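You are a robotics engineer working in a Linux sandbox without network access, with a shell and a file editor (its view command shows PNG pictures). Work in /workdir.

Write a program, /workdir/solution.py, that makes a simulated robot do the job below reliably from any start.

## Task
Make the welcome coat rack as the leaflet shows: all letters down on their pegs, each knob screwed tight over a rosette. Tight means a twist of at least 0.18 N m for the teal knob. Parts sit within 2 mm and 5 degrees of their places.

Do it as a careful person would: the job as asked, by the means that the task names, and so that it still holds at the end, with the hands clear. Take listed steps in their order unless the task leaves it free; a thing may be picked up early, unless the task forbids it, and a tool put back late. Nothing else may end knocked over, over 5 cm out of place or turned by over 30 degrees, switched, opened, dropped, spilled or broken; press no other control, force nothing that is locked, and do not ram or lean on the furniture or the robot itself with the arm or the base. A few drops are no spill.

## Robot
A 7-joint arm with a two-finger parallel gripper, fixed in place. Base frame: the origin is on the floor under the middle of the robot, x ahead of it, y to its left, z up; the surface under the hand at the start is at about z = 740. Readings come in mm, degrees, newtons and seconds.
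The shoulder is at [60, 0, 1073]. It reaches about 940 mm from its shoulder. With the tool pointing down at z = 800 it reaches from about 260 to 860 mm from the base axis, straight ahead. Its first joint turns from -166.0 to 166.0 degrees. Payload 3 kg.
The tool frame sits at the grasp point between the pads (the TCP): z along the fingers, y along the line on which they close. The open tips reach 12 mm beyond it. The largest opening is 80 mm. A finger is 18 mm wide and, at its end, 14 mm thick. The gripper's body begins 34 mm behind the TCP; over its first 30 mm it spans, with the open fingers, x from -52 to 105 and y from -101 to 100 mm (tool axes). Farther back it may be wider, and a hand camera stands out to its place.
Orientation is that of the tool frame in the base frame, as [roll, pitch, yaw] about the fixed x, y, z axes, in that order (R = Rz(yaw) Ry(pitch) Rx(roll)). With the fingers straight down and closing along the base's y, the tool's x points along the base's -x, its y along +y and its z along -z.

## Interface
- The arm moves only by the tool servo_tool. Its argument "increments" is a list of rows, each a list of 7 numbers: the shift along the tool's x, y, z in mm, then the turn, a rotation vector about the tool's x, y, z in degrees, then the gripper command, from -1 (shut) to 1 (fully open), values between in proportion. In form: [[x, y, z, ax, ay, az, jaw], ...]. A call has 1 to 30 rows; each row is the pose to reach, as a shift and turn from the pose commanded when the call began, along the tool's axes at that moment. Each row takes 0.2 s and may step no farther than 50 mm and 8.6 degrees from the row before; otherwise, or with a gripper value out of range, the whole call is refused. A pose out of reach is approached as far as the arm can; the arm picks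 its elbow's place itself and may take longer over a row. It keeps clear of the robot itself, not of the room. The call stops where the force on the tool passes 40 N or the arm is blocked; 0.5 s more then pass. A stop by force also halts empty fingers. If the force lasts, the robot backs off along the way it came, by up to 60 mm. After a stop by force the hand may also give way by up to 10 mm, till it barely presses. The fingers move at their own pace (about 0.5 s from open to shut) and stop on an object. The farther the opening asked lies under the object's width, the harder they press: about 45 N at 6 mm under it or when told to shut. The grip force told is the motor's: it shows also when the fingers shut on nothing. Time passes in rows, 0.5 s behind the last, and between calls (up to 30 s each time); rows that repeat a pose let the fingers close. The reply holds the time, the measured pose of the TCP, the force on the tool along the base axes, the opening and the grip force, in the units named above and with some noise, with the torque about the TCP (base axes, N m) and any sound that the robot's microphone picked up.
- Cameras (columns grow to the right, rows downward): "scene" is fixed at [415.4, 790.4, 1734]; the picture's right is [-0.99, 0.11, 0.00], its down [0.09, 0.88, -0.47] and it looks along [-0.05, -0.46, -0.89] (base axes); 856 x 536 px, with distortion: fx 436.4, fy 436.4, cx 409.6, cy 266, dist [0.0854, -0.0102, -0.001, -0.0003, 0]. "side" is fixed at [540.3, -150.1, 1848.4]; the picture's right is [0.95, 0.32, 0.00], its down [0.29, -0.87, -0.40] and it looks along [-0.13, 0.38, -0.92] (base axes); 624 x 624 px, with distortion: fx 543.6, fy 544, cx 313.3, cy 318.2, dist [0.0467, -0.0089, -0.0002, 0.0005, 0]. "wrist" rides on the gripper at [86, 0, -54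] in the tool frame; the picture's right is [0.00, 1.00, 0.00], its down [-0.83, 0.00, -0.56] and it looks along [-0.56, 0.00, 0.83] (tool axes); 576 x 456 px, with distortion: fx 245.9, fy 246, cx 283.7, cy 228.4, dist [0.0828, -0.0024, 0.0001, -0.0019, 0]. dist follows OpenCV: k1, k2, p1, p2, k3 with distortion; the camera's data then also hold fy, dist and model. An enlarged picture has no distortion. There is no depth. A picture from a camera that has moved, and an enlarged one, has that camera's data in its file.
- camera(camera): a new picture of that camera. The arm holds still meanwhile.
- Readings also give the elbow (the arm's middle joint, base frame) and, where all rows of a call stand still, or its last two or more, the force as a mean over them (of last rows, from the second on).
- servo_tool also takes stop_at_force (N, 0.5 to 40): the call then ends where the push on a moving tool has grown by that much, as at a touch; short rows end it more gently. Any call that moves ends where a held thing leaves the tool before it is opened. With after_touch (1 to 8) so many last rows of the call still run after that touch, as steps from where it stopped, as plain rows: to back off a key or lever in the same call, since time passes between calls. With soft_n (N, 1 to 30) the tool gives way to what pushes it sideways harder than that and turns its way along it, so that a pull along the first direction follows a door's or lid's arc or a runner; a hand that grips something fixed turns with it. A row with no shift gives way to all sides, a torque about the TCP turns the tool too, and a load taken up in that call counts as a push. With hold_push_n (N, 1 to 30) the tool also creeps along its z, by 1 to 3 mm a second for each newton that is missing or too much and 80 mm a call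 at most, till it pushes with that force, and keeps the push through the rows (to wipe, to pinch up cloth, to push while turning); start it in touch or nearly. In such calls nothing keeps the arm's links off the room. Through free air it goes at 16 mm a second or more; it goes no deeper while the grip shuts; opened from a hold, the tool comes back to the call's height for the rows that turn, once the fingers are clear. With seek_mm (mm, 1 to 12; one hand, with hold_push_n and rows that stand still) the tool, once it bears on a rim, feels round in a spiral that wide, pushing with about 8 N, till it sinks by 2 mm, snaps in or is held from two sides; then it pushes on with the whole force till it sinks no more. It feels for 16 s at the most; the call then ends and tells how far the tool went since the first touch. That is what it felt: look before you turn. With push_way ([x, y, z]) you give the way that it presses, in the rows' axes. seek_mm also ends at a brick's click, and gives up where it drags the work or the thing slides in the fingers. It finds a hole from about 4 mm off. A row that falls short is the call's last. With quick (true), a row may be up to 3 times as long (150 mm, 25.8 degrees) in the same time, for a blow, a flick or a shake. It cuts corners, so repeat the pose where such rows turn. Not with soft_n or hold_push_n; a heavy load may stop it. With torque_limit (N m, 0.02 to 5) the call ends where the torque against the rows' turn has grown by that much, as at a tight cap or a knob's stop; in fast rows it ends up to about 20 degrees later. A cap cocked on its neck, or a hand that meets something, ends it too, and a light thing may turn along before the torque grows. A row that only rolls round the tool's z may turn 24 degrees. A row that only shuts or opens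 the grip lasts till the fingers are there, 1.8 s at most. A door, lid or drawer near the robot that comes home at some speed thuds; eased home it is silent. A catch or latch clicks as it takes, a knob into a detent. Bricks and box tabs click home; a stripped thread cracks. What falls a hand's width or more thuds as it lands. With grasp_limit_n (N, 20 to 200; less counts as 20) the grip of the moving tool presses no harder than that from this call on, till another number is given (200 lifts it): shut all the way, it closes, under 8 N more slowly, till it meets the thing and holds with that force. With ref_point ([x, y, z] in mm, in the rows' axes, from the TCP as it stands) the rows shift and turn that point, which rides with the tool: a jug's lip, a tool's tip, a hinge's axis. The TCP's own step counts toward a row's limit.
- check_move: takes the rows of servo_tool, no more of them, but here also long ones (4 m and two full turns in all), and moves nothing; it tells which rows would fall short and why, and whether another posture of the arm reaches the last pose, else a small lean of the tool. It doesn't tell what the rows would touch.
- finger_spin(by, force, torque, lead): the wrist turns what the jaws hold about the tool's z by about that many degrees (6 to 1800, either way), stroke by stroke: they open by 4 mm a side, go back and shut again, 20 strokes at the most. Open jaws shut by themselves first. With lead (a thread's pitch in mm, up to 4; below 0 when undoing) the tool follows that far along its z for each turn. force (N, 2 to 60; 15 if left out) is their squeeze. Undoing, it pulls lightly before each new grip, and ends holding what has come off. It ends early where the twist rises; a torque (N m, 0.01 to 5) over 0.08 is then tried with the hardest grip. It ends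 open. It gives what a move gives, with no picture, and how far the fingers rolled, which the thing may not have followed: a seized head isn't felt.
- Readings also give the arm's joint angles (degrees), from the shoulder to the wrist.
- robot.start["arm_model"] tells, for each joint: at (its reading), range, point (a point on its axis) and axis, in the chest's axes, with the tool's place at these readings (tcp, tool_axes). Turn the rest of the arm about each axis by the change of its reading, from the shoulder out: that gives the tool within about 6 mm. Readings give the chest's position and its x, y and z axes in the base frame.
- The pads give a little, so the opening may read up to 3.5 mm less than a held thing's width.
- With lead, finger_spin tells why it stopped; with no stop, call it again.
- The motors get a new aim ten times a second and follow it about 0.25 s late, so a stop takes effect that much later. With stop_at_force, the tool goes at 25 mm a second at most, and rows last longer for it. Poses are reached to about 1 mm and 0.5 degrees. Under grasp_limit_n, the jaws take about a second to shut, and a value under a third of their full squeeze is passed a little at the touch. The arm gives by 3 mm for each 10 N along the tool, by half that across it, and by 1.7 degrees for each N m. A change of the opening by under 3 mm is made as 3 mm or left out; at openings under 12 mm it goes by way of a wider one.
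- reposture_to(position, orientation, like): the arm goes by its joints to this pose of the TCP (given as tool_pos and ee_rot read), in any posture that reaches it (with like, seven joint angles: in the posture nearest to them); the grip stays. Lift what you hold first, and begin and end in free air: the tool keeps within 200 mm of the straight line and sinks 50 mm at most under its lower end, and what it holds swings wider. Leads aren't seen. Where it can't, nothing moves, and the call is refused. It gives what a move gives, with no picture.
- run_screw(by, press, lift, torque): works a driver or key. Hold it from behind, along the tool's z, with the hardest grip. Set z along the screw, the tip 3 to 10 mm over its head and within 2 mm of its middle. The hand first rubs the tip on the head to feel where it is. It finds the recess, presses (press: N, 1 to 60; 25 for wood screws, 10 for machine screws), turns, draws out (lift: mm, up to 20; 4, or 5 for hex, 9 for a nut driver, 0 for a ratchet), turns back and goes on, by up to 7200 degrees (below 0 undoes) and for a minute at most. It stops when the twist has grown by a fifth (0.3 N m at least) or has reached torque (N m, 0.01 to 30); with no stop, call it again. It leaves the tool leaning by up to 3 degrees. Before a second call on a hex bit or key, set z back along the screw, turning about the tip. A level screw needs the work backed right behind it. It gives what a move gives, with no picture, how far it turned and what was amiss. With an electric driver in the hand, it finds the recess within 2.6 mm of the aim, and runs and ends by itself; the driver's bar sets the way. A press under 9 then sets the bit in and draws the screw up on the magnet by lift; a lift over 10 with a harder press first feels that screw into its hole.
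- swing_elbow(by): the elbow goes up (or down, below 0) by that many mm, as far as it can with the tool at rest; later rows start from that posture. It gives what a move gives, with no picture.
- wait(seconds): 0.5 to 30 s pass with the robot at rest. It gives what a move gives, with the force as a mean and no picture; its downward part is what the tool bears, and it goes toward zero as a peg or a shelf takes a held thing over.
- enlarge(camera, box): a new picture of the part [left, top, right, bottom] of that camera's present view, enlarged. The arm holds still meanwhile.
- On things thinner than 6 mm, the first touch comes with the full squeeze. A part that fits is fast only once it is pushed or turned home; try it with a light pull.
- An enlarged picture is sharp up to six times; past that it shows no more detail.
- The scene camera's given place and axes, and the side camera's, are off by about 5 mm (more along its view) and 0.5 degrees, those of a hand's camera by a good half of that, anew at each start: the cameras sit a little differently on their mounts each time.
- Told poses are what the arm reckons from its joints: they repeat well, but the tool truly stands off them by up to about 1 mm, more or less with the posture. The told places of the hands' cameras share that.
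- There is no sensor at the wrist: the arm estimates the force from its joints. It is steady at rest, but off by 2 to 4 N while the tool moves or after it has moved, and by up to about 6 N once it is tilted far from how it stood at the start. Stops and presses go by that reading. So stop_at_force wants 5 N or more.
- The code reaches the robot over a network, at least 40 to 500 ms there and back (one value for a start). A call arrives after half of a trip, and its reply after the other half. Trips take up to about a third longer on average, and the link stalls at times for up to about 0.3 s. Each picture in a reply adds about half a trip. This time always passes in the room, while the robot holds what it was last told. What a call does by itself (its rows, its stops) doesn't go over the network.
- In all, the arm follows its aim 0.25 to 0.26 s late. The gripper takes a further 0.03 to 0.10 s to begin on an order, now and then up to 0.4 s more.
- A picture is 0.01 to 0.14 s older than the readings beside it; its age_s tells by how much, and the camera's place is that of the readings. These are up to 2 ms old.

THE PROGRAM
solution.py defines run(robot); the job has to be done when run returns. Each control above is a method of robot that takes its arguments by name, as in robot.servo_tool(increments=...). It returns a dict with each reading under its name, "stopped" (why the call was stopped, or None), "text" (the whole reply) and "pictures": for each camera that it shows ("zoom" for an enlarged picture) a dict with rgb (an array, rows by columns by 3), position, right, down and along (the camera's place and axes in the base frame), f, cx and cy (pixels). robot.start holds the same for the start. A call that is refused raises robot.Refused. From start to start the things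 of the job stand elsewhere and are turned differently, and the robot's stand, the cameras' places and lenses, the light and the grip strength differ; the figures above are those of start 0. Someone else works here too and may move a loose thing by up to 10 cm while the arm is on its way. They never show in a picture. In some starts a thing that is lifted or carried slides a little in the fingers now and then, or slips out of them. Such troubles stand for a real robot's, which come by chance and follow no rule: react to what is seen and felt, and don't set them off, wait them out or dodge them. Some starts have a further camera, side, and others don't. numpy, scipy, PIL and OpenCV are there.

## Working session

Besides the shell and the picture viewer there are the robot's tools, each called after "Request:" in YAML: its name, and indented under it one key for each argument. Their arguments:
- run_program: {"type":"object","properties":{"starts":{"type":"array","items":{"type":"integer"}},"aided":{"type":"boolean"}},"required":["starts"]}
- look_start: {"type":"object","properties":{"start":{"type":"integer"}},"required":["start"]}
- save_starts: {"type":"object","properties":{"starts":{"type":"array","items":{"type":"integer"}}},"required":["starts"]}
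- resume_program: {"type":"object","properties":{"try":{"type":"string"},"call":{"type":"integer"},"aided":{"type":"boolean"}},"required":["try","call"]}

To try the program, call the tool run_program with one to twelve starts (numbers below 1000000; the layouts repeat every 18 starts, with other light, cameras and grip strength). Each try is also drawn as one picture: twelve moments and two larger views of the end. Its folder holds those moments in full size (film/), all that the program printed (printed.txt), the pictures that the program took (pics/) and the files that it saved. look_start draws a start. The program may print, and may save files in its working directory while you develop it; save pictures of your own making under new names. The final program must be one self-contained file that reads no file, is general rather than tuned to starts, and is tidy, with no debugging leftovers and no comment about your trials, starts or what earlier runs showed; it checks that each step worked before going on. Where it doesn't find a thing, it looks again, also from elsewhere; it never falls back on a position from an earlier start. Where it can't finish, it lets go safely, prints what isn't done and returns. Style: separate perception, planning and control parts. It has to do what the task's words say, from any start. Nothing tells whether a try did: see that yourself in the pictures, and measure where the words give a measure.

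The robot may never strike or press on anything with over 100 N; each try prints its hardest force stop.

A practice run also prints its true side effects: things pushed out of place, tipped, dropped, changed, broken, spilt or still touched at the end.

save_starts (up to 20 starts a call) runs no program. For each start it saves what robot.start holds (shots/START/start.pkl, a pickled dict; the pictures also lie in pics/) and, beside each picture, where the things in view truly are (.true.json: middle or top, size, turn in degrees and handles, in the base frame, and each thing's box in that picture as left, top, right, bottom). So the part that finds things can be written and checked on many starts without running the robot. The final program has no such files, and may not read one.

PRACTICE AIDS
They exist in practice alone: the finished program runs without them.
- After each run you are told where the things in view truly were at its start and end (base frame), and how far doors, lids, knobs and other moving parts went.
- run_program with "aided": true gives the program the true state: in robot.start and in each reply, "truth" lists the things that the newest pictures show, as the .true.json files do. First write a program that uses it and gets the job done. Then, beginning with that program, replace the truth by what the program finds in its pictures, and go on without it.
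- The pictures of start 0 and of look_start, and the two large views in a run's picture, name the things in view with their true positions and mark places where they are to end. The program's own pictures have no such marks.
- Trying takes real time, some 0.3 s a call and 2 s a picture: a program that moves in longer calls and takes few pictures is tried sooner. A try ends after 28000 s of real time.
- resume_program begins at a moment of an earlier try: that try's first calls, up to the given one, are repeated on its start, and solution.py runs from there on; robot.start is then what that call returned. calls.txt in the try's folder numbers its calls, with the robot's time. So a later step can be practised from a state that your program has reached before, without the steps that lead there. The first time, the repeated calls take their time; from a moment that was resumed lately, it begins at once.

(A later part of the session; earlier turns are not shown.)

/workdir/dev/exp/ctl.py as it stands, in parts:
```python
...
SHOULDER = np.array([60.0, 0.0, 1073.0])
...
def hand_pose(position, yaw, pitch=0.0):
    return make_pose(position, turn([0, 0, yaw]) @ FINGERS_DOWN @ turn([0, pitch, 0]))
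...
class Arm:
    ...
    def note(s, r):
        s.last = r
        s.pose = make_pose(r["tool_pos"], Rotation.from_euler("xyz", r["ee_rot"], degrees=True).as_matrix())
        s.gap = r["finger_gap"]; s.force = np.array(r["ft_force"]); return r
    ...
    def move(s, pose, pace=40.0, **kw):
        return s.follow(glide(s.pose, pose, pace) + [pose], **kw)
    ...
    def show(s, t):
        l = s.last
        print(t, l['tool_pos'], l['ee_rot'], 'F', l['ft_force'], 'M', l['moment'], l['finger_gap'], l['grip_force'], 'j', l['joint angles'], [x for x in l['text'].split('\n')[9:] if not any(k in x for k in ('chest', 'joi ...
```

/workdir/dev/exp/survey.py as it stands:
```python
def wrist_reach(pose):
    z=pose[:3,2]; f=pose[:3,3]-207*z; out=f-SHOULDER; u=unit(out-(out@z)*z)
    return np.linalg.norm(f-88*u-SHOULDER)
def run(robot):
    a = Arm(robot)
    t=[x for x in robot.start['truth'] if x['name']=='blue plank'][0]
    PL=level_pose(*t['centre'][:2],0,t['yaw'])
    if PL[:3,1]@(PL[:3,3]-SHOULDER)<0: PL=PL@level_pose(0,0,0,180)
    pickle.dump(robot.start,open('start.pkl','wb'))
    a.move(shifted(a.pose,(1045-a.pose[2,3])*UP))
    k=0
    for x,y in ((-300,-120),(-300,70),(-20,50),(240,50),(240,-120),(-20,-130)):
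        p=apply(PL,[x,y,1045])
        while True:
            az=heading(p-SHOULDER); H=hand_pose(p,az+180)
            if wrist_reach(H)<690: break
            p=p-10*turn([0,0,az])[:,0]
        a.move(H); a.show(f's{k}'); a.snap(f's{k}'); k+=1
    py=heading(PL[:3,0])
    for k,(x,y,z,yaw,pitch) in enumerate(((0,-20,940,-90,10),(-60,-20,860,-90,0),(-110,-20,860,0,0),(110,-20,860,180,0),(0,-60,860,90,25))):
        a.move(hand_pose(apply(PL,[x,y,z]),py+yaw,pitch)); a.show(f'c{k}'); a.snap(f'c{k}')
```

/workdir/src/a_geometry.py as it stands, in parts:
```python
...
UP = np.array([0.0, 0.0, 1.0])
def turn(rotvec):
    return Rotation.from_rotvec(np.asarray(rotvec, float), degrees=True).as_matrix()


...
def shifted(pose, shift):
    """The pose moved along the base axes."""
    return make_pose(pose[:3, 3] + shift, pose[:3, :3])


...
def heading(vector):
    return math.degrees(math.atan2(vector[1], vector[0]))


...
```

View /tmp/m.png

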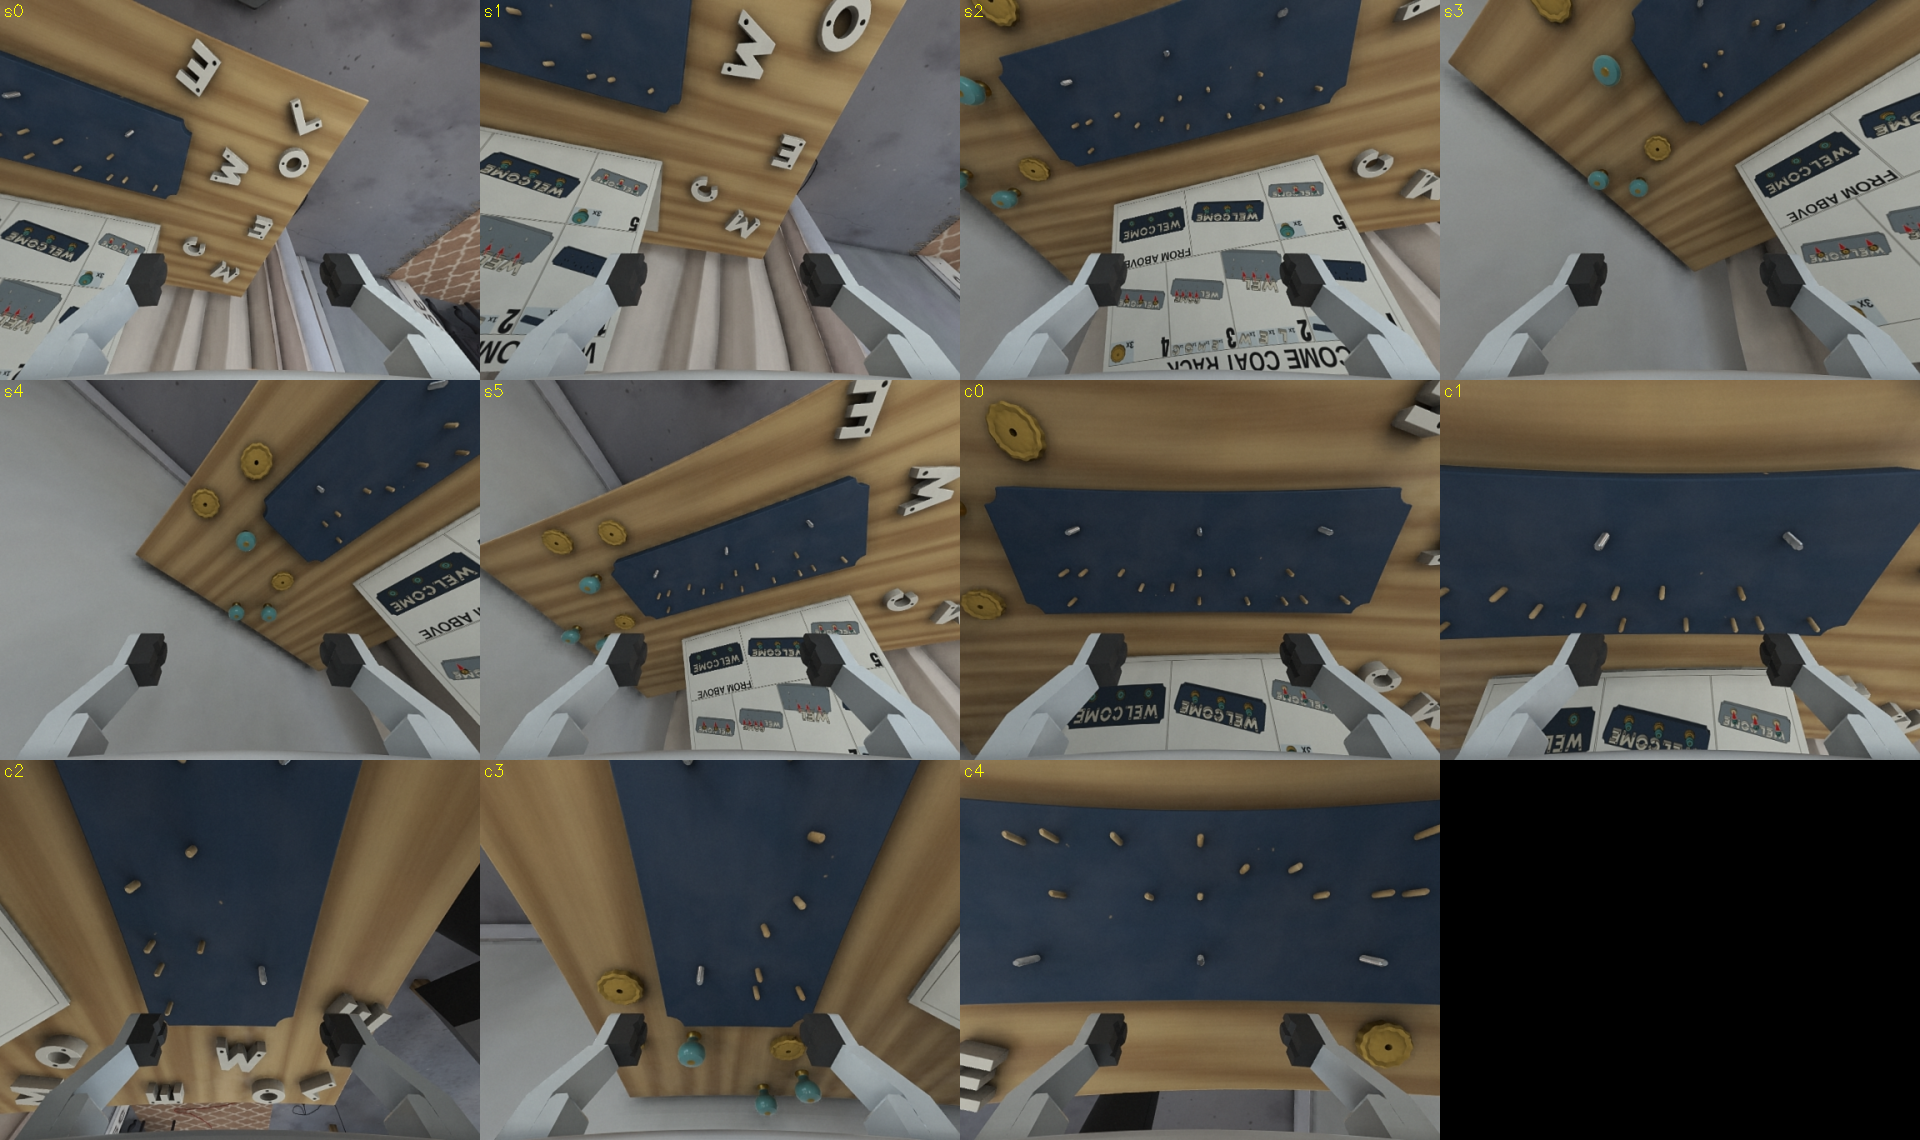

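View /tmp/m2.png

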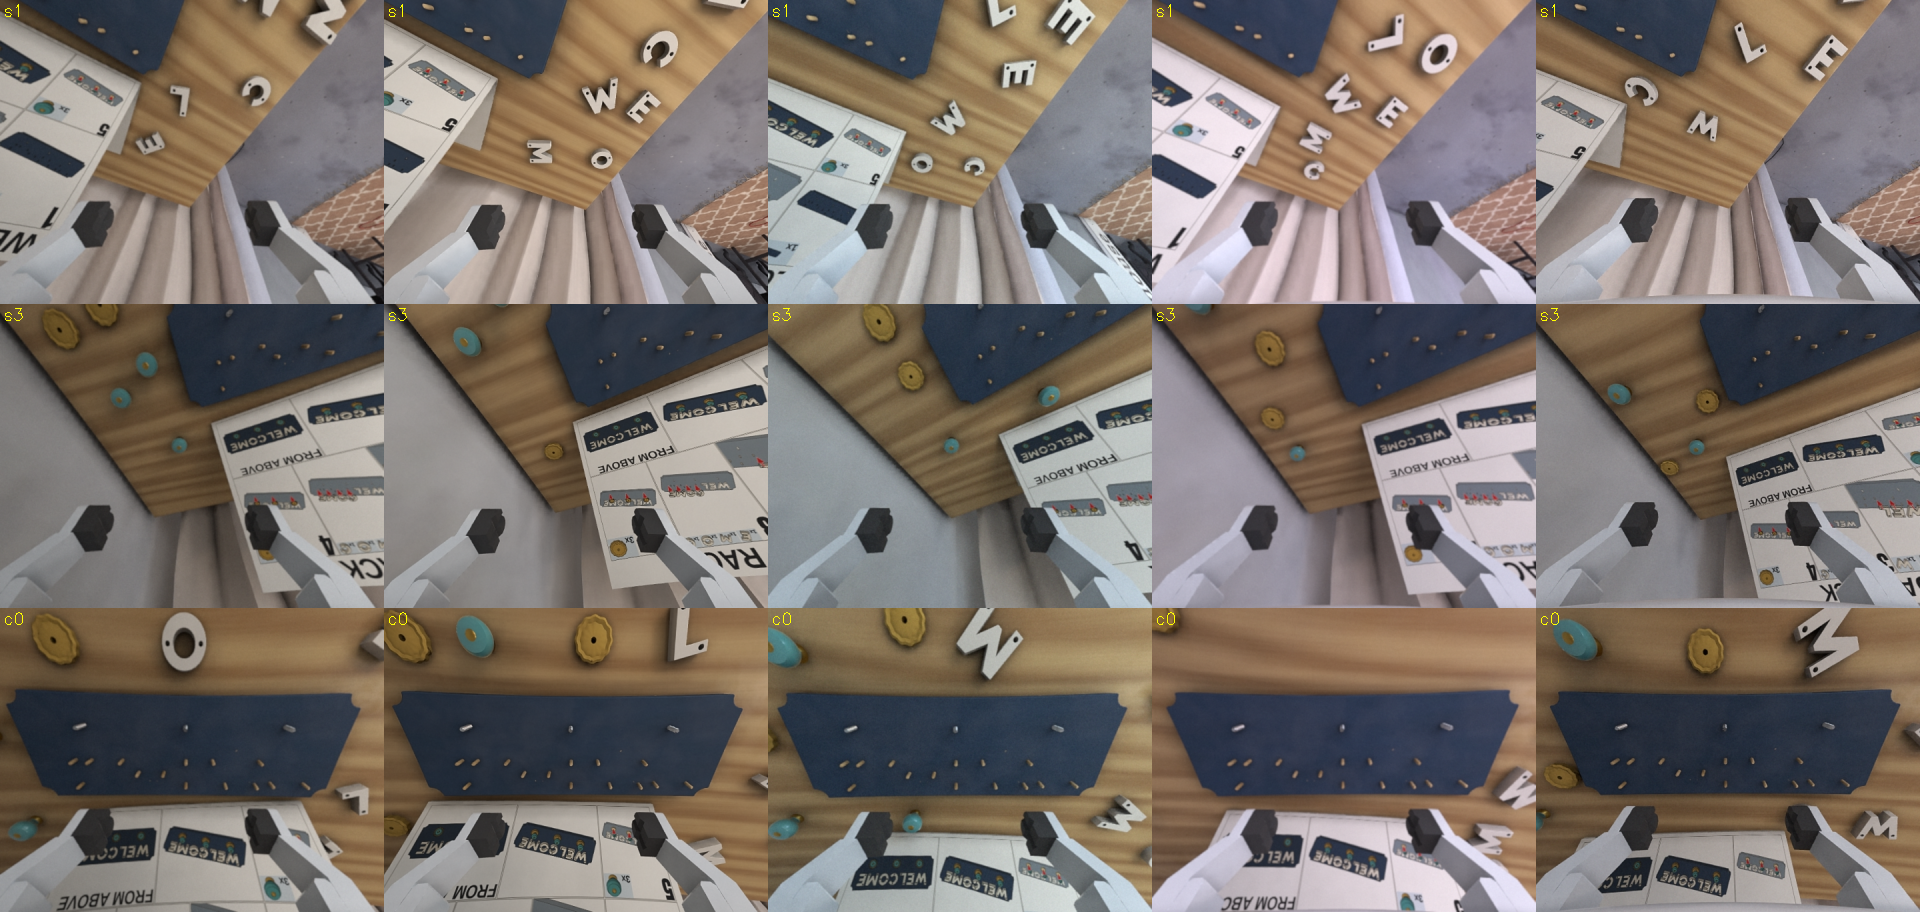

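```bash
cd /workdir && sed -i "s/a.show(f's{k}'); //; s/a.show(f'c{k}'); //; s/(-60,-20,860,-90,0),/(0,-45,850,-90,28),/; s/,(0,-60,860,90,25)//" dev/exp/survey.py && cat >> dev/exp/survey.py <<'EOF'
    f=open('log.txt','w'); import sys,contextlib
    with contextlib.redirect_stdout(f):
        a.show('before'); a.note(robot.swing_elbow(by=200)); a.show('swing'); print(a.last['elbow'])
        for r,rel in ((400,180),(330,180),(330,90),(330,270),(330,340),(380,340),(450,340),(450,180)):
            az=heading(PL[:3,3]-SHOULDER)
            H=hand_pose(SHOULDER*[1,1,0]+turn([0,0,az])@[r,0,800],az+rel); a.move(shifted(H,20*UP)); a.move(H); a.show(f'near {r} {rel}'); print(a.last['elbow'])
    f.close()
EOF
cat src/a_geometry.py dev/exp/ctl.py dev/exp/survey.py > solution.py
```

```text
(no output)
```

Request:
run_program:
  starts: [2,3,4,6,7,8,9,11,12,13,14,16]
  aided: true

```text
start 2: the program ran to its end; ended at 64 s after 38 calls; force stops 0; side effects: none; picture: runs/009_start2/film.png
truly, at the start (base frame, mm): blue plank middle [365.0, 378.0, 761.0], turned -46.0 degrees; wooden w letter middle [237.0, 671.0, 748.0], turned -47.0 degrees; wooden e letter middle [39.0, 592.0, 748.0], turned -72.0 degrees; wooden l letter middle [283.0, 835.0, 748.0], turned -78.0 degrees; wooden c letter middle [132.0, 723.0, 748.0], turned 68.0 degrees; wooden o letter middle [126.0, 558.0, 748.0], turned -141.0 degrees; wooden m letter middle [358.0, 770.0, 748.0], turned 171.0 degrees; wooden e letter middle [322.0, 640.0, 748.0], turned -16.0 degrees; gilt rosette middle [563.0, 163.0, 745.0], turned -30.0 degrees; gilt rosette middle [442.0, 86.0, 745.0], turned -96.0 degrees; gilt rosette middle [588.0, 78.0, 745.0], turned 48.0 degrees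; teal knob middle [580.0, -11.0, 758.0], turned -132.0 degrees; teal knob middle [770.0, 199.0, 758.0], turned 18.0 degrees; teal knob middle [662.0, 118.0, 758.0], turned -96.0 degrees
truly, at the end (base frame, mm): blue plank middle [365.0, 378.0, 761.0], turned -46.0 degrees; wooden w letter middle [237.0, 671.0, 748.0], turned -47.0 degrees; wooden e letter middle [39.0, 592.0, 748.0], turned -72.0 degrees; wooden l letter middle [283.0, 835.0, 748.0], turned -78.0 degrees; wooden c letter middle [132.0, 723.0, 748.0], turned 68.0 degrees; wooden o letter middle [126.0, 558.0, 748.0], turned -141.0 degrees; wooden m letter middle [358.0, 770.0, 748.0], turned 171.0 degrees; wooden e letter middle [322.0, 640.0, 748.0], turned -16.0 degrees; gilt rosette middle [563.0, 163.0, 745.0], turned -30.0 degrees; gilt rosette middle [442.0, 86.0, 745.0], turned -96.0 degrees; gilt rosette middle [588.0, 78.0, 745.0], turned 48.0 degrees; teal knob middle [580.0, -11.0, 758.0], turned -132.0 degrees; teal knob middle [770.0, 199.0, 758.0], turned 18.0 degrees; teal knob middle [662.0, 118.0, 758.0], turned -96.0 degrees; coat rack leaflet middle [622.0, 520.0, 873.0], turned -57.0 degrees

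start 3: the program ran to its end; ended at 62 s after 38 calls; force stops 0; side effects: none; picture: runs/009_start3/film.png
truly, at the start (base frame, mm): blue plank middle [460.0, 318.0, 761.0], turned -45.0 degrees; wooden w letter middle [357.0, 792.0, 748.0], turned -93.0 degrees; wooden e letter middle [143.0, 548.0, 748.0], turned -13.0 degrees; wooden l letter middle [211.0, 512.0, 748.0], turned 143.0 degrees; wooden c letter middle [369.0, 678.0, 748.0], turned 130.0 degrees; wooden o letter middle [261.0, 293.0, 748.0], turned 133.0 degrees; wooden m letter middle [206.0, 383.0, 748.0], turned -54.0 degrees; wooden e letter middle [304.0, 574.0, 748.0], turned 135.0 degrees; gilt rosette middle [680.0, 43.0, 745.0], turned 52.0 degrees; gilt rosette middle [887.0, 144.0, 745.0], turned -143.0 degrees; gilt rosette middle [732.0, 143.0, 745.0], turned 14.0 degrees; teal knob middle [599.0, 31.0, 758.0], turned -157.0 degrees; teal knob middle [505.0, 64.0, 758.0], turned -123.0 degrees; teal knob middle [807.0, 241.0, 758.0], turned -80.0 degrees; coat rack leaflet middle [632.0, 477.0, 873.0], turned -49.0 degrees
truly, at the end (base frame, mm): blue plank middle [460.0, 318.0, 761.0], turned -45.0 degrees; wooden w letter middle [357.0, 792.0, 748.0], turned -93.0 degrees; wooden e letter middle [143.0, 548.0, 748.0], turned -13.0 degrees; wooden l letter middle [211.0, 512.0, 748.0], turned 143.0 degrees; wooden c letter middle [369.0, 678.0, 748.0], turned 130.0 degrees; wooden o letter middle [261.0, 293.0, 748.0], turned 133.0 degrees; wooden m letter middle [206.0, 383.0, 748.0], turned -54.0 degrees; wooden e letter middle [304.0, 574.0, 748.0], turned 135.0 degrees; gilt rosette middle [680.0, 43.0, 745.0], turned 52.0 degrees; gilt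 rosette middle [887.0, 144.0, 745.0], turned -143.0 degrees; gilt rosette middle [732.0, 143.0, 745.0], turned 14.0 degrees; teal knob middle [599.0, 31.0, 758.0], turned -157.0 degrees; teal knob middle [505.0, 64.0, 758.0], turned -123.0 degrees; teal knob middle [807.0, 241.0, 758.0], turned -80.0 degrees; coat rack leaflet middle [632.0, 477.0, 873.0], turned -49.0 degrees

start 4: the program ran to its end; ended at 68 s after 38 calls; force stops 0; side effects: none; picture: runs/009_start4/film.png
truly, at the start (base frame, mm): blue plank middle [459.0, 389.0, 761.0], turned -45.0 degrees; wooden w letter middle [212.0, 437.0, 748.0], turned -30.0 degrees; wooden e letter middle [124.0, 646.0, 748.0], turned 159.0 degrees; wooden l letter middle [169.0, 518.0, 748.0], turned -153.0 degrees; wooden c letter middle [200.0, 608.0, 748.0], turned 162.0 degrees; wooden o letter middle [271.0, 781.0, 748.0], turned -49.0 degrees; wooden m letter middle [452.0, 576.0, 748.0], turned -137.0 degrees; wooden e letter middle [349.0, 670.0, 748.0], turned -35.0 degrees; gilt rosette middle [727.0, 63.0, 745.0], turned -119.0 degrees; gilt rosette middle [832.0, 216.0, 745.0], turned -33.0 degrees; gilt rosette middle [487.0, 161.0, 745.0], turned 168.0 degrees; teal knob middle [811.0, 295.0, 758.0], turned -12.0 degrees; teal knob middle [663.0, 100.0, 758.0], turned -105.0 degrees; teal knob middle [628.0, 419.0, 758.0], turned 104.0 degrees
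truly, at the end (base frame, mm): blue plank middle [459.0, 389.0, 761.0], turned -45.0 degrees; wooden w letter middle [212.0, 437.0, 748.0], turned -30.0 degrees; wooden e letter middle [124.0, 646.0, 748.0], turned 159.0 degrees; wooden l letter middle [169.0, 518.0, 748.0], turned -153.0 degrees; wooden c letter middle [200.0, 608.0, 748.0], turned 162.0 degrees; wooden o letter middle [271.0, 781.0, 748.0], turned -49.0 degrees; wooden m letter middle [452.0, 576.0, 748.0], turned -137.0 degrees; wooden e letter middle [349.0, 670.0, 748.0], turned -35.0 degrees; gilt rosette middle [727.0, 63.0, 745.0], turned -119.0 degrees; gilt rosette middle [832.0, 216.0, 745.0], turned -33.0 degrees; gilt rosette middle [487.0, 161.0, 745.0], turned 168.0 degrees; teal knob middle [811.0, 295.0, 758.0], turned -12.0 degrees; teal knob middle [663.0, 100.0, 758.0], turned -105.0 degrees; teal knob middle [628.0, 419.0, 758.0], turned 104.0 degrees; coat rack leaflet middle [631.0, 631.0, 873.0], turned -47.0 degrees

start 6: the program ran to its end; ended at 69 s after 38 calls; force stops 0; side effects: none; picture: runs/009_start6/film.png
truly, at the start (base frame, mm): blue plank middle [420.0, 480.0, 761.0], turned -52.0 degrees; wooden w letter middle [310.0, 338.0, 748.0], turned 32.0 degrees; wooden e letter middle [27.0, 673.0, 748.0], turned -107.0 degrees; wooden l letter middle [138.0, 544.0, 748.0], turned -134.0 degrees; wooden c letter middle [253.0, 797.0, 748.0], turned 51.0 degrees; wooden o letter middle [177.0, 846.0, 748.0], turned -74.0 degrees; wooden m letter middle [175.0, 685.0, 748.0], turned 31.0 degrees; wooden e letter middle [117.0, 752.0, 748.0], turned -77.0 degrees; gilt rosette middle [635.0, 250.0, 745.0], turned 109.0 degrees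; gilt rosette middle [561.0, 173.0, 745.0], turned 88.0 degrees; gilt rosette middle [693.0, 306.0, 745.0], turned -165.0 degrees; teal knob middle [599.0, 106.0, 758.0], turned 158.0 degrees; teal knob middle [795.0, 279.0, 758.0], turned 139.0 degrees; teal knob middle [717.0, 398.0, 758.0], turned -178.0 degrees
truly, at the end (base frame, mm): blue plank middle [420.0, 480.0, 761.0], turned -52.0 degrees; wooden w letter middle [310.0, 338.0, 748.0], turned 32.0 degrees; wooden e letter middle [27.0, 673.0, 748.0], turned -107.0 degrees; wooden l letter middle [138.0, 544.0, 748.0], turned -134.0 degrees; wooden c letter middle [253.0, 797.0, 748.0], turned 51.0 degrees; wooden o letter middle [177.0, 846.0, 748.0], turned -74.0 degrees; wooden m letter middle [175.0, 685.0, 748.0], turned 31.0 degrees; wooden e letter middle [117.0, 752.0, 748.0], turned -77.0 degrees; gilt rosette middle [635.0, 250.0, 745.0], turned 109.0 degrees; gilt rosette middle [561.0, 173.0, 745.0], turned 88.0 degrees; gilt rosette middle [693.0, 306.0, 745.0], turned -165.0 degrees; teal knob middle [599.0, 106.0, 758.0], turned 158.0 degrees; teal knob middle [795.0, 279.0, 758.0], turned 139.0 degrees; teal knob middle [717.0, 398.0, 758.0], turned -178.0 degrees; coat rack leaflet middle [601.0, 662.0, 873.0], turned -47.0 degrees

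start 7: the program ran to its end; ended at 67 s after 38 calls; force stops 0; side effects: none; picture: runs/009_start7/film.png
truly, at the start (base frame, mm): blue plank middle [498.0, 373.0, 761.0], turned -39.0 degrees; wooden w letter middle [305.0, 602.0, 748.0], turned -34.0 degrees; wooden e letter middle [85.0, 602.0, 748.0], turned -106.0 degrees; wooden l letter middle [143.0, 492.0, 748.0], turned 138.0 degrees; wooden c letter middle [236.0, 710.0, 748.0], turned 179.0 degrees; wooden o letter middle [422.0, 757.0, 748.0], turned -131.0 degrees; wooden m letter middle [306.0, 343.0, 748.0], turned -36.0 degrees; wooden e letter middle [222.0, 568.0, 748.0], turned 19.0 degrees; gilt rosette middle [599.0, 59.0, 745.0], turned 169.0 degrees; gilt rosette middle [496.0, 139.0, 745.0], turned 146.0 degrees; gilt rosette middle [765.0, 222.0, 745.0], turned 75.0 degrees; teal knob middle [686.0, 12.0, 758.0], turned 88.0 degrees; teal knob middle [701.0, 111.0, 758.0], turned 88.0 degrees; teal knob middle [781.0, 325.0, 758.0], turned 25.0 degrees
truly, at the end (base frame, mm): blue plank middle [498.0, 373.0, 761.0], turned -39.0 degrees; wooden w letter middle [305.0, 602.0, 748.0], turned -34.0 degrees; wooden e letter middle [85.0, 602.0, 748.0], turned -106.0 degrees; wooden l letter middle [143.0, 492.0, 748.0], turned 138.0 degrees; wooden c letter middle [236.0, 710.0, 748.0], turned 179.0 degrees; wooden o letter middle [422.0, 757.0, 748.0], turned -131.0 degrees; wooden m letter middle [306.0, 343.0, 748.0], turned -36.0 degrees; wooden e letter middle [222.0, 568.0, 748.0], turned 19.0 degrees; gilt rosette middle [599.0, 59.0, 745.0], turned 169.0 degrees; gilt rosette middle [496.0, 139.0, 745.0], turned 146.0 degrees; gilt rosette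 middle [765.0, 222.0, 745.0], turned 75.0 degrees; teal knob middle [686.0, 12.0, 758.0], turned 88.0 degrees; teal knob middle [701.0, 111.0, 758.0], turned 88.0 degrees; teal knob middle [781.0, 325.0, 758.0], turned 25.0 degrees; coat rack leaflet middle [663.0, 573.0, 873.0], turned -51.0 degrees

start 8: the program ran to its end; ended at 61 s after 38 calls; force stops 0; side effects: none; picture: runs/009_start8/film.png
truly, at the start (base frame, mm): blue plank middle [389.0, 460.0, 761.0], turned -45.0 degrees; wooden w letter middle [218.0, 751.0, 748.0], turned -33.0 degrees; wooden e letter middle [111.0, 513.0, 748.0], turned -126.0 degrees; wooden l letter middle [148.0, 795.0, 748.0], turned -58.0 degrees; wooden c letter middle [-14.0, 661.0, 748.0], turned 58.0 degrees; wooden o letter middle [315.0, 778.0, 748.0], turned 116.0 degrees; wooden m letter middle [269.0, 386.0, 748.0], turned 107.0 degrees; wooden e letter middle [180.0, 657.0, 748.0], turned -129.0 degrees; gilt rosette middle [648.0, 226.0, 745.0], turned -145.0 degrees; gilt rosette middle [405.0, 246.0, 745.0], turned -78.0 degrees; gilt rosette middle [549.0, 485.0, 745.0], turned -170.0 degrees; teal knob middle [668.0, 315.0, 758.0], turned 119.0 degrees; teal knob middle [707.0, 169.0, 758.0], turned 87.0 degrees; teal knob middle [525.0, 199.0, 758.0], turned -170.0 degrees
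truly, at the end (base frame, mm): blue plank middle [389.0, 460.0, 761.0], turned -45.0 degrees; wooden w letter middle [218.0, 751.0, 748.0], turned -33.0 degrees; wooden e letter middle [111.0, 513.0, 748.0], turned -126.0 degrees; wooden l letter middle [148.0, 795.0, 748.0], turned -58.0 degrees; wooden c letter middle [-14.0, 661.0, 748.0], turned 58.0 degrees; wooden o letter middle [315.0, 778.0, 748.0], turned 116.0 degrees; wooden m letter middle [269.0, 386.0, 748.0], turned 107.0 degrees; wooden e letter middle [180.0, 657.0, 748.0], turned -129.0 degrees; gilt rosette middle [648.0, 226.0, 745.0], turned -145.0 degrees; gilt rosette middle [405.0, 246.0, 745.0], turned -78.0 degrees; gilt rosette middle [549.0, 485.0, 745.0], turned -170.0 degrees; teal knob middle [668.0, 315.0, 758.0], turned 119.0 degrees; teal knob middle [707.0, 169.0, 758.0], turned 87.0 degrees; teal knob middle [525.0, 199.0, 758.0], turned -170.0 degrees; coat rack leaflet middle [588.0, 666.0, 873.0], turned -48.0 degrees

start 9: the program ran to its end; ended at 72 s after 38 calls; force stops 0; side effects: none; picture: runs/009_start9/film.png
truly, at the start (base frame, mm): blue plank middle [445.0, 398.0, 761.0], turned -48.0 degrees; wooden w letter middle [245.0, 720.0, 748.0], turned -58.0 degrees; wooden e letter middle [180.0, 460.0, 748.0], turned -76.0 degrees; wooden l letter middle [170.0, 657.0, 748.0], turned 114.0 degrees; wooden c letter middle [409.0, 778.0, 748.0], turned -180.0 degrees; wooden o letter middle [219.0, 593.0, 748.0], turned 168.0 degrees; wooden m letter middle [238.0, 393.0, 748.0], turned 113.0 degrees; wooden e letter middle [330.0, 684.0, 748.0], turned 141.0 degrees; gilt rosette middle [698.0, 44.0, 745.0], turned 153.0 degrees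; gilt rosette middle [761.0, 286.0, 745.0], turned 42.0 degrees; gilt rosette middle [848.0, 203.0, 745.0], turned -90.0 degrees; teal knob middle [689.0, 337.0, 758.0], turned 141.0 degrees; teal knob middle [645.0, 124.0, 758.0], turned 138.0 degrees; teal knob middle [574.0, 482.0, 758.0], turned 165.0 degrees
truly, at the end (base frame, mm): blue plank middle [445.0, 398.0, 761.0], turned -48.0 degrees; wooden w letter middle [245.0, 720.0, 748.0], turned -58.0 degrees; wooden e letter middle [180.0, 460.0, 748.0], turned -76.0 degrees; wooden l letter middle [170.0, 657.0, 748.0], turned 114.0 degrees; wooden c letter middle [409.0, 778.0, 748.0], turned -180.0 degrees; wooden o letter middle [219.0, 593.0, 748.0], turned 168.0 degrees; wooden m letter middle [238.0, 393.0, 748.0], turned 113.0 degrees; wooden e letter middle [330.0, 684.0, 748.0], turned 141.0 degrees; gilt rosette middle [698.0, 44.0, 745.0], turned 153.0 degrees; gilt rosette middle [761.0, 286.0, 745.0], turned 42.0 degrees; gilt rosette middle [848.0, 203.0, 745.0], turned -90.0 degrees; teal knob middle [689.0, 337.0, 758.0], turned 141.0 degrees; teal knob middle [645.0, 124.0, 758.0], turned 138.0 degrees; teal knob middle [574.0, 482.0, 758.0], turned 165.0 degrees; coat rack leaflet middle [663.0, 599.0, 873.0], turned -46.0 degrees

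start 11: the program ran to its end; ended at 66 s after 38 calls; force stops 0; side effects: none; picture: runs/009_start11/film.png
truly, at the start (base frame, mm): blue plank middle [536.0, 85.0, 761.0], turned -89.0 degrees; wooden w letter middle [499.0, 466.0, 748.0], turned 29.0 degrees; wooden e letter middle [340.0, 417.0, 748.0], turned -3.0 degrees; wooden l letter middle [378.0, 584.0, 748.0], turned 95.0 degrees; wooden c letter middle [595.0, 524.0, 748.0], turned -20.0 degrees; wooden o letter middle [463.0, 565.0, 748.0], turned 69.0 degrees; wooden m letter middle [380.0, 146.0, 748.0], turned 35.0 degrees; wooden e letter middle [369.0, 260.0, 748.0], turned 109.0 degrees; gilt rosette middle [472.0, -226.0, 745.0], turned 80.0 degrees; gilt rosette middle [367.0, -211.0, 745.0], turned 154.0 degrees; gilt rosette middle [392.0, -16.0, 745.0], turned 128.0 degrees; teal knob middle [559.0, -250.0, 758.0], turned 136.0 degrees; teal knob middle [749.0, -240.0, 758.0], turned -52.0 degrees; teal knob middle [780.0, -107.0, 758.0], turned 55.0 degrees
truly, at the end (base frame, mm): blue plank middle [536.0, 85.0, 761.0], turned -89.0 degrees; wooden w letter middle [499.0, 466.0, 748.0], turned 29.0 degrees; wooden e letter middle [340.0, 417.0, 748.0], turned -3.0 degrees; wooden l letter middle [378.0, 584.0, 748.0], turned 95.0 degrees; wooden c letter middle [595.0, 524.0, 748.0], turned -20.0 degrees; wooden o letter middle [463.0, 565.0, 748.0], turned 69.0 degrees; wooden m letter middle [380.0, 146.0, 748.0], turned 35.0 degrees; wooden e letter middle [369.0, 260.0, 748.0], turned 109.0 degrees; gilt rosette middle [472.0, -226.0, 745.0], turned 80.0 degrees; gilt rosette middle [367.0, -211.0, 745.0], turned 154.0 degrees; gilt rosette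 middle [340.0, -100.0, 745.0], turned 132.0 degrees; teal knob middle [559.0, -250.0, 758.0], turned 136.0 degrees; teal knob middle [749.0, -240.0, 758.0], turned -52.0 degrees; teal knob middle [780.0, -107.0, 758.0], turned 55.0 degrees; coat rack leaflet middle [763.0, 183.0, 873.0], turned -96.0 degrees

start 12: the program ran to its end; ended at 64 s after 38 calls; force stops 0; side effects: none; picture: runs/009_start12/film.png
truly, at the start (base frame, mm): blue plank middle [550.0, 0.0, 761.0], turned -90.0 degrees; wooden w letter middle [780.0, 419.0, 748.0], turned -58.0 degrees; wooden e letter middle [496.0, 383.0, 748.0], turned -104.0 degrees; wooden l letter middle [476.0, 287.0, 748.0], turned -30.0 degrees; wooden c letter middle [590.0, 405.0, 748.0], turned -177.0 degrees; wooden o letter middle [619.0, 314.0, 748.0], turned -116.0 degrees; wooden m letter middle [406.0, 182.0, 748.0], turned 151.0 degrees; wooden e letter middle [840.0, 204.0, 748.0], turned -124.0 degrees; gilt rosette middle [685.0, -173.0, 745.0], turned 51.0 degrees; gilt rosette middle [449.0, -324.0, 745.0], turned 143.0 degrees; gilt rosette middle [544.0, -341.0, 745.0], turned 172.0 degrees; teal knob middle [587.0, -439.0, 758.0], turned -89.0 degrees; teal knob middle [613.0, -369.0, 758.0], turned 138.0 degrees; teal knob middle [720.0, -416.0, 758.0], turned -90.0 degrees
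truly, at the end (base frame, mm): blue plank middle [550.0, 0.0, 761.0], turned -90.0 degrees; wooden w letter middle [780.0, 419.0, 748.0], turned -58.0 degrees; wooden e letter middle [496.0, 383.0, 748.0], turned -104.0 degrees; wooden l letter middle [476.0, 287.0, 748.0], turned -30.0 degrees; wooden c letter middle [590.0, 405.0, 748.0], turned -177.0 degrees; wooden o letter middle [619.0, 314.0, 748.0], turned -116.0 degrees; wooden m letter middle [406.0, 182.0, 748.0], turned 151.0 degrees; wooden e letter middle [840.0, 204.0, 748.0], turned -124.0 degrees; gilt rosette middle [685.0, -173.0, 745.0], turned 51.0 degrees; gilt rosette middle [449.0, -324.0, 745.0], turned 143.0 degrees; gilt rosette middle [544.0, -341.0, 745.0], turned 172.0 degrees; teal knob middle [587.0, -439.0, 758.0], turned -89.0 degrees; teal knob middle [613.0, -369.0, 758.0], turned 138.0 degrees; teal knob middle [720.0, -416.0, 758.0], turned -90.0 degrees; coat rack leaflet middle [833.0, -77.0, 873.0], turned -90.0 degrees

start 13: the program ran to its end; ended at 60 s after 38 calls; force stops 0; side effects: none; picture: runs/009_start13/film.png
truly, at the start (base frame, mm): blue plank middle [418.0, 364.0, 761.0], turned -45.0 degrees; wooden w letter middle [385.0, 758.0, 748.0], turned 106.0 degrees; wooden e letter middle [112.0, 457.0, 748.0], turned -100.0 degrees; wooden l letter middle [169.0, 528.0, 748.0], turned 105.0 degrees; wooden c letter middle [179.0, 797.0, 748.0], turned 14.0 degrees; wooden o letter middle [207.0, 659.0, 748.0], turned -78.0 degrees; wooden m letter middle [262.0, 334.0, 748.0], turned 44.0 degrees; wooden e letter middle [257.0, 761.0, 748.0], turned 120.0 degrees; gilt rosette middle [794.0, 201.0, 745.0], turned -100.0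 degrees; gilt rosette middle [765.0, 354.0, 745.0], turned 57.0 degrees; gilt rosette middle [348.0, 232.0, 745.0], turned -80.0 degrees; teal knob middle [587.0, 63.0, 758.0], turned 6.0 degrees; teal knob middle [666.0, 133.0, 758.0], turned -20.0 degrees; teal knob middle [434.0, 121.0, 758.0], turned -72.0 degrees
truly, at the end (base frame, mm): blue plank middle [418.0, 364.0, 761.0], turned -45.0 degrees; wooden w letter middle [385.0, 758.0, 748.0], turned 106.0 degrees; wooden e letter middle [112.0, 457.0, 748.0], turned -100.0 degrees; wooden l letter middle [169.0, 528.0, 748.0], turned 105.0 degrees; wooden c letter middle [179.0, 797.0, 748.0], turned 14.0 degrees; wooden o letter middle [207.0, 659.0, 748.0], turned -78.0 degrees; wooden m letter middle [262.0, 334.0, 748.0], turned 44.0 degrees; wooden e letter middle [257.0, 761.0, 748.0], turned 120.0 degrees; gilt rosette middle [794.0, 201.0, 745.0], turned -100.0 degrees; gilt rosette middle [765.0, 354.0, 745.0], turned 57.0 degrees; gilt rosette middle [348.0, 232.0, 745.0], turned -80.0 degrees; teal knob middle [587.0, 63.0, 758.0], turned 6.0 degrees; teal knob middle [666.0, 133.0, 758.0], turned -20.0 degrees; teal knob middle [434.0, 121.0, 758.0], turned -72.0 degrees; coat rack leaflet middle [598.0, 565.0, 873.0], turned -43.0 degrees

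start 14: the program ran to its end; ended at 60 s after 38 calls; force stops 0; side effects: none; picture: runs/009_start14/film.png
truly, at the start (base frame, mm): blue plank middle [530.0, 247.0, 761.0], turned -45.0 degrees; wooden w letter middle [336.0, 536.0, 748.0], turned 30.0 degrees; wooden e letter middle [302.0, 293.0, 748.0], turned -151.0 degrees; wooden l letter middle [409.0, 677.0, 748.0], turned -45.0 degrees; wooden c letter middle [477.0, 589.0, 748.0], turned 45.0 degrees; wooden o letter middle [180.0, 472.0, 748.0], turned -107.0 degrees; wooden m letter middle [217.0, 368.0, 748.0], turned 41.0 degrees; wooden e letter middle [301.0, 447.0, 748.0], turned -152.0 degrees; gilt rosette middle [561.0, 24.0, 745.0], turned -100.0 degrees; gilt rosette middle [791.0, 105.0, 745.0], turned 28.0 degrees; gilt rosette middle [604.0, 366.0, 745.0], turned -2.0 degrees; teal knob middle [670.0, -32.0, 758.0], turned 6.0 degrees; teal knob middle [696.0, -125.0, 758.0], turned 48.0 degrees; teal knob middle [722.0, 266.0, 758.0], turned -86.0 degrees
truly, at the end (base frame, mm): blue plank middle [530.0, 247.0, 761.0], turned -45.0 degrees; wooden w letter middle [336.0, 536.0, 748.0], turned 30.0 degrees; wooden e letter middle [302.0, 293.0, 748.0], turned -151.0 degrees; wooden l letter middle [409.0, 677.0, 748.0], turned -45.0 degrees; wooden c letter middle [477.0, 589.0, 748.0], turned 45.0 degrees; wooden o letter middle [180.0, 472.0, 748.0], turned -107.0 degrees; wooden m letter middle [217.0, 368.0, 748.0], turned 41.0 degrees; wooden e letter middle [301.0, 447.0, 748.0], turned -152.0 degrees; gilt rosette middle [561.0, 24.0, 745.0], turned -100.0 degrees; gilt rosette middle [791.0, 105.0, 745.0], turned 28.0 degrees; gilt rosette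 middle [604.0, 366.0, 745.0], turned -2.0 degrees; teal knob middle [670.0, -32.0, 758.0], turned 6.0 degrees; teal knob middle [696.0, -125.0, 758.0], turned 48.0 degrees; teal knob middle [722.0, 266.0, 758.0], turned -86.0 degrees; coat rack leaflet middle [795.0, 401.0, 873.0], turned -45.0 degrees

start 16: the program ran to its end; ended at 64 s after 38 calls; force stops 0; side effects: none; picture: runs/009_start16/film.png
truly, at the start (base frame, mm): blue plank middle [470.0, 374.0, 761.0], turned -40.0 degrees; wooden w letter middle [287.0, 633.0, 748.0], turned 122.0 degrees; wooden e letter middle [193.0, 536.0, 748.0], turned 147.0 degrees; wooden l letter middle [99.0, 565.0, 748.0], turned 89.0 degrees; wooden c letter middle [231.0, 732.0, 748.0], turned -9.0 degrees; wooden o letter middle [46.0, 631.0, 748.0], turned -37.0 degrees; wooden m letter middle [285.0, 808.0, 748.0], turned -127.0 degrees; wooden e letter middle [422.0, 760.0, 748.0], turned 9.0 degrees; gilt rosette middle [677.0, -8.0, 745.0], turned -19.0 degrees; gilt rosette middle [660.0, 84.0, 745.0], turned 120.0 degrees; gilt rosette middle [808.0, 258.0, 745.0], turned -146.0 degrees; teal knob middle [456.0, 163.0, 758.0], turned 174.0 degrees; teal knob middle [775.0, 339.0, 758.0], turned 3.0 degrees; teal knob middle [767.0, 101.0, 758.0], turned 51.0 degrees
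truly, at the end (base frame, mm): blue plank middle [470.0, 374.0, 761.0], turned -40.0 degrees; wooden w letter middle [287.0, 633.0, 748.0], turned 122.0 degrees; wooden e letter middle [193.0, 536.0, 748.0], turned 147.0 degrees; wooden l letter middle [99.0, 565.0, 748.0], turned 89.0 degrees; wooden c letter middle [231.0, 732.0, 748.0], turned -9.0 degrees; wooden o letter middle [46.0, 631.0, 748.0], turned -37.0 degrees; wooden m letter middle [285.0, 808.0, 748.0], turned -127.0 degrees; wooden e letter middle [422.0, 760.0, 748.0], turned 9.0 degrees; gilt rosette middle [677.0, -8.0, 745.0], turned -19.0 degrees; gilt rosette middle [660.0, 84.0, 745.0], turned 120.0 degrees; gilt rosette middle [808.0, 258.0, 745.0], turned -146.0 degrees; teal knob middle [456.0, 163.0, 758.0], turned 174.0 degrees; teal knob middle [775.0, 339.0, 758.0], turned 3.0 degrees; teal knob middle [767.0, 101.0, 758.0], turned 51.0 degrees; coat rack leaflet middle [605.0, 552.0, 873.0], turned -47.0 degrees
```

```bash
cd /workdir; for s in 2 11; do cut -c1-190 runs/009_start$s/log.txt | paste - - | sed 's/F \[.*j \[/j [/'; done; head -3 runs/009_start2/log.txt
```

```text
before [427.1, 285.3, 859.5] [-180.0, 0.0, 133.8] j [26.7, 9.1, 10.7, 144.3, -3.6, 26.8, 86.6] ['out of reach, approached as far as the arm c
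[169.0, 72.0, 1372.1]	near 400 180 [311.5, 311.9, 799.7] [179.7, -0.1, -128.9] j [25.1, 13.8, 21.3, 154.3, -20.1, 13.7, 14.4] []
[183.2, 90.9, 1361.1]	near 330 180 [266.6, 256.4, 800.1] [-179.8, -0.1, -129.0] j [21.9, 6.8, 23.3, 166.6, -21.6, 7.8, 15.5] []
[152.0, 72.2, 1377.9]	near 330 90 [267.8, 257.1, 800.2] [-179.6, -0.2, 141.3] j [30.9, 6.4, 16.6, 166.7, -12.4, 7.7, 98.4] []
[146.0, 79.0, 1378.1]	near 330 270 [266.4, 256.3, 800.1] [-179.8, 0.2, -38.9] j [1.9, 9.1, 39.2, 165.4, -36.8, 9.2, -64.0] []
[171.0, 55.9, 1374.9]	near 330 340 [266.9, 256.9, 800.3] [-179.9, 0.2, 31.2] j [-11.9, 12.4, 50.3, 163.8, -48.3, 12.5, -125.8] []
[190.0, 38.1, 1370.1]	near 380 340 [298.5, 295.8, 800.3] [180.0, -0.5, 31.2] j [-6.7, 18.2, 47.0, 155.3, -49.7, 17.5, -124.2] []
[218.1, 42.1, 1356.0]	near 450 340 [342.7, 350.1, 800.0] [-179.9, 0.1, 30.7] j [-2.2, 26.9, 45.6, 142.6, -47.5, 25.7, -125.9] []
[256.0, 52.0, 1328.9]	near 450 180 [342.4, 350.3, 799.8] [179.9, -0.1, -128.8] j [28.3, 18.5, 19.3, 145.4, -19.2, 18.1, 13.7] []
[200.0, 106.0, 1347.8]	
before [517.3, -25.3, 861.0] [-179.9, 0.1, 90.8] j [45.4, 11.7, -46.0, 145.1, 17.9, 28.0, 73.2] ['out of reach, approached as far as the arm 
[186.9, 44.0, 1370.9]	near 400 180 [454.4, 70.6, 800.6] [180.0, 0.0, -170.0] j [32.8, 13.3, -18.6, 154.5, 18.3, 13.4, -13.2] []
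[199.1, 58.8, 1362.0]	near 330 180 [384.5, 58.1, 800.4] [179.9, 0.1, -169.5] j [35.1, 6.6, -19.8, 166.9, 18.5, 7.2, -13.5] []
[169.1, 42.0, 1377.9]	near 330 90 [385.2, 57.5, 800.5] [-180.0, -0.3, 99.8] j [51.8, 8.0, -33.3, 165.7, 32.0, 8.9, 67.3] []
[165.1, 60.0, 1376.0]	near 330 270 [384.8, 58.2, 799.7] [-179.9, 0.0, -79.9] j [32.8, 6.6, -18.0, 166.9, 16.5, 7.0, -101.6] []
[169.8, 40.1, 1377.9]	near 330 340 [385.3, 58.1, 800.3] [-179.7, 0.3, -10.0] j [22.5, 6.1, -9.6, 166.9, 10.9, 7.3, -167.9] []
[171.2, 31.0, 1379.0]	near 380 340 [434.2, 67.4, 799.7] [179.9, -0.1, -10.0] j [25.5, 11.0, -12.4, 158.4, 11.7, 11.1, -168.1] []
[193.0, 43.9, 1368.0]	near 450 340 [503.2, 79.3, 799.9] [179.9, -0.1, -10.0] j [23.3, 17.6, -11.0, 145.9, 10.9, 17.1, -167.7] []
[225.1, 53.9, 1350.1]	near 450 180 [502.9, 79.1, 800.3] [179.8, 0.1, -169.9] j [55.2, 23.4, -38.5, 143.6, 40.6, 22.7, -29.3] []
[208.0, 123.2, 1337.0]	
before [427.1, 285.3, 859.5] [-180.0, 0.0, 133.8] F [0.8, 1.0, -0.4] M [-0.19, 0.14, -0.08] 80.0 0.2 j [26.7, 9.1, 10.7, 144.3, -3.6, 26.8, 86.6] []
swing [427.0, 285.3, 859.5] [-180.0, 0.0, 133.9] F [0.8, 1.1, -0.4] M [-0.2, 0.14, -0.08] 80.0 0.0 j [26.7, 9.1, 10.7, 144.3, -3.6, 26.8, 86.6] ['out of reach, approached as far as the arm can: row 1']
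[169.0, 72.0, 1372.1]
```

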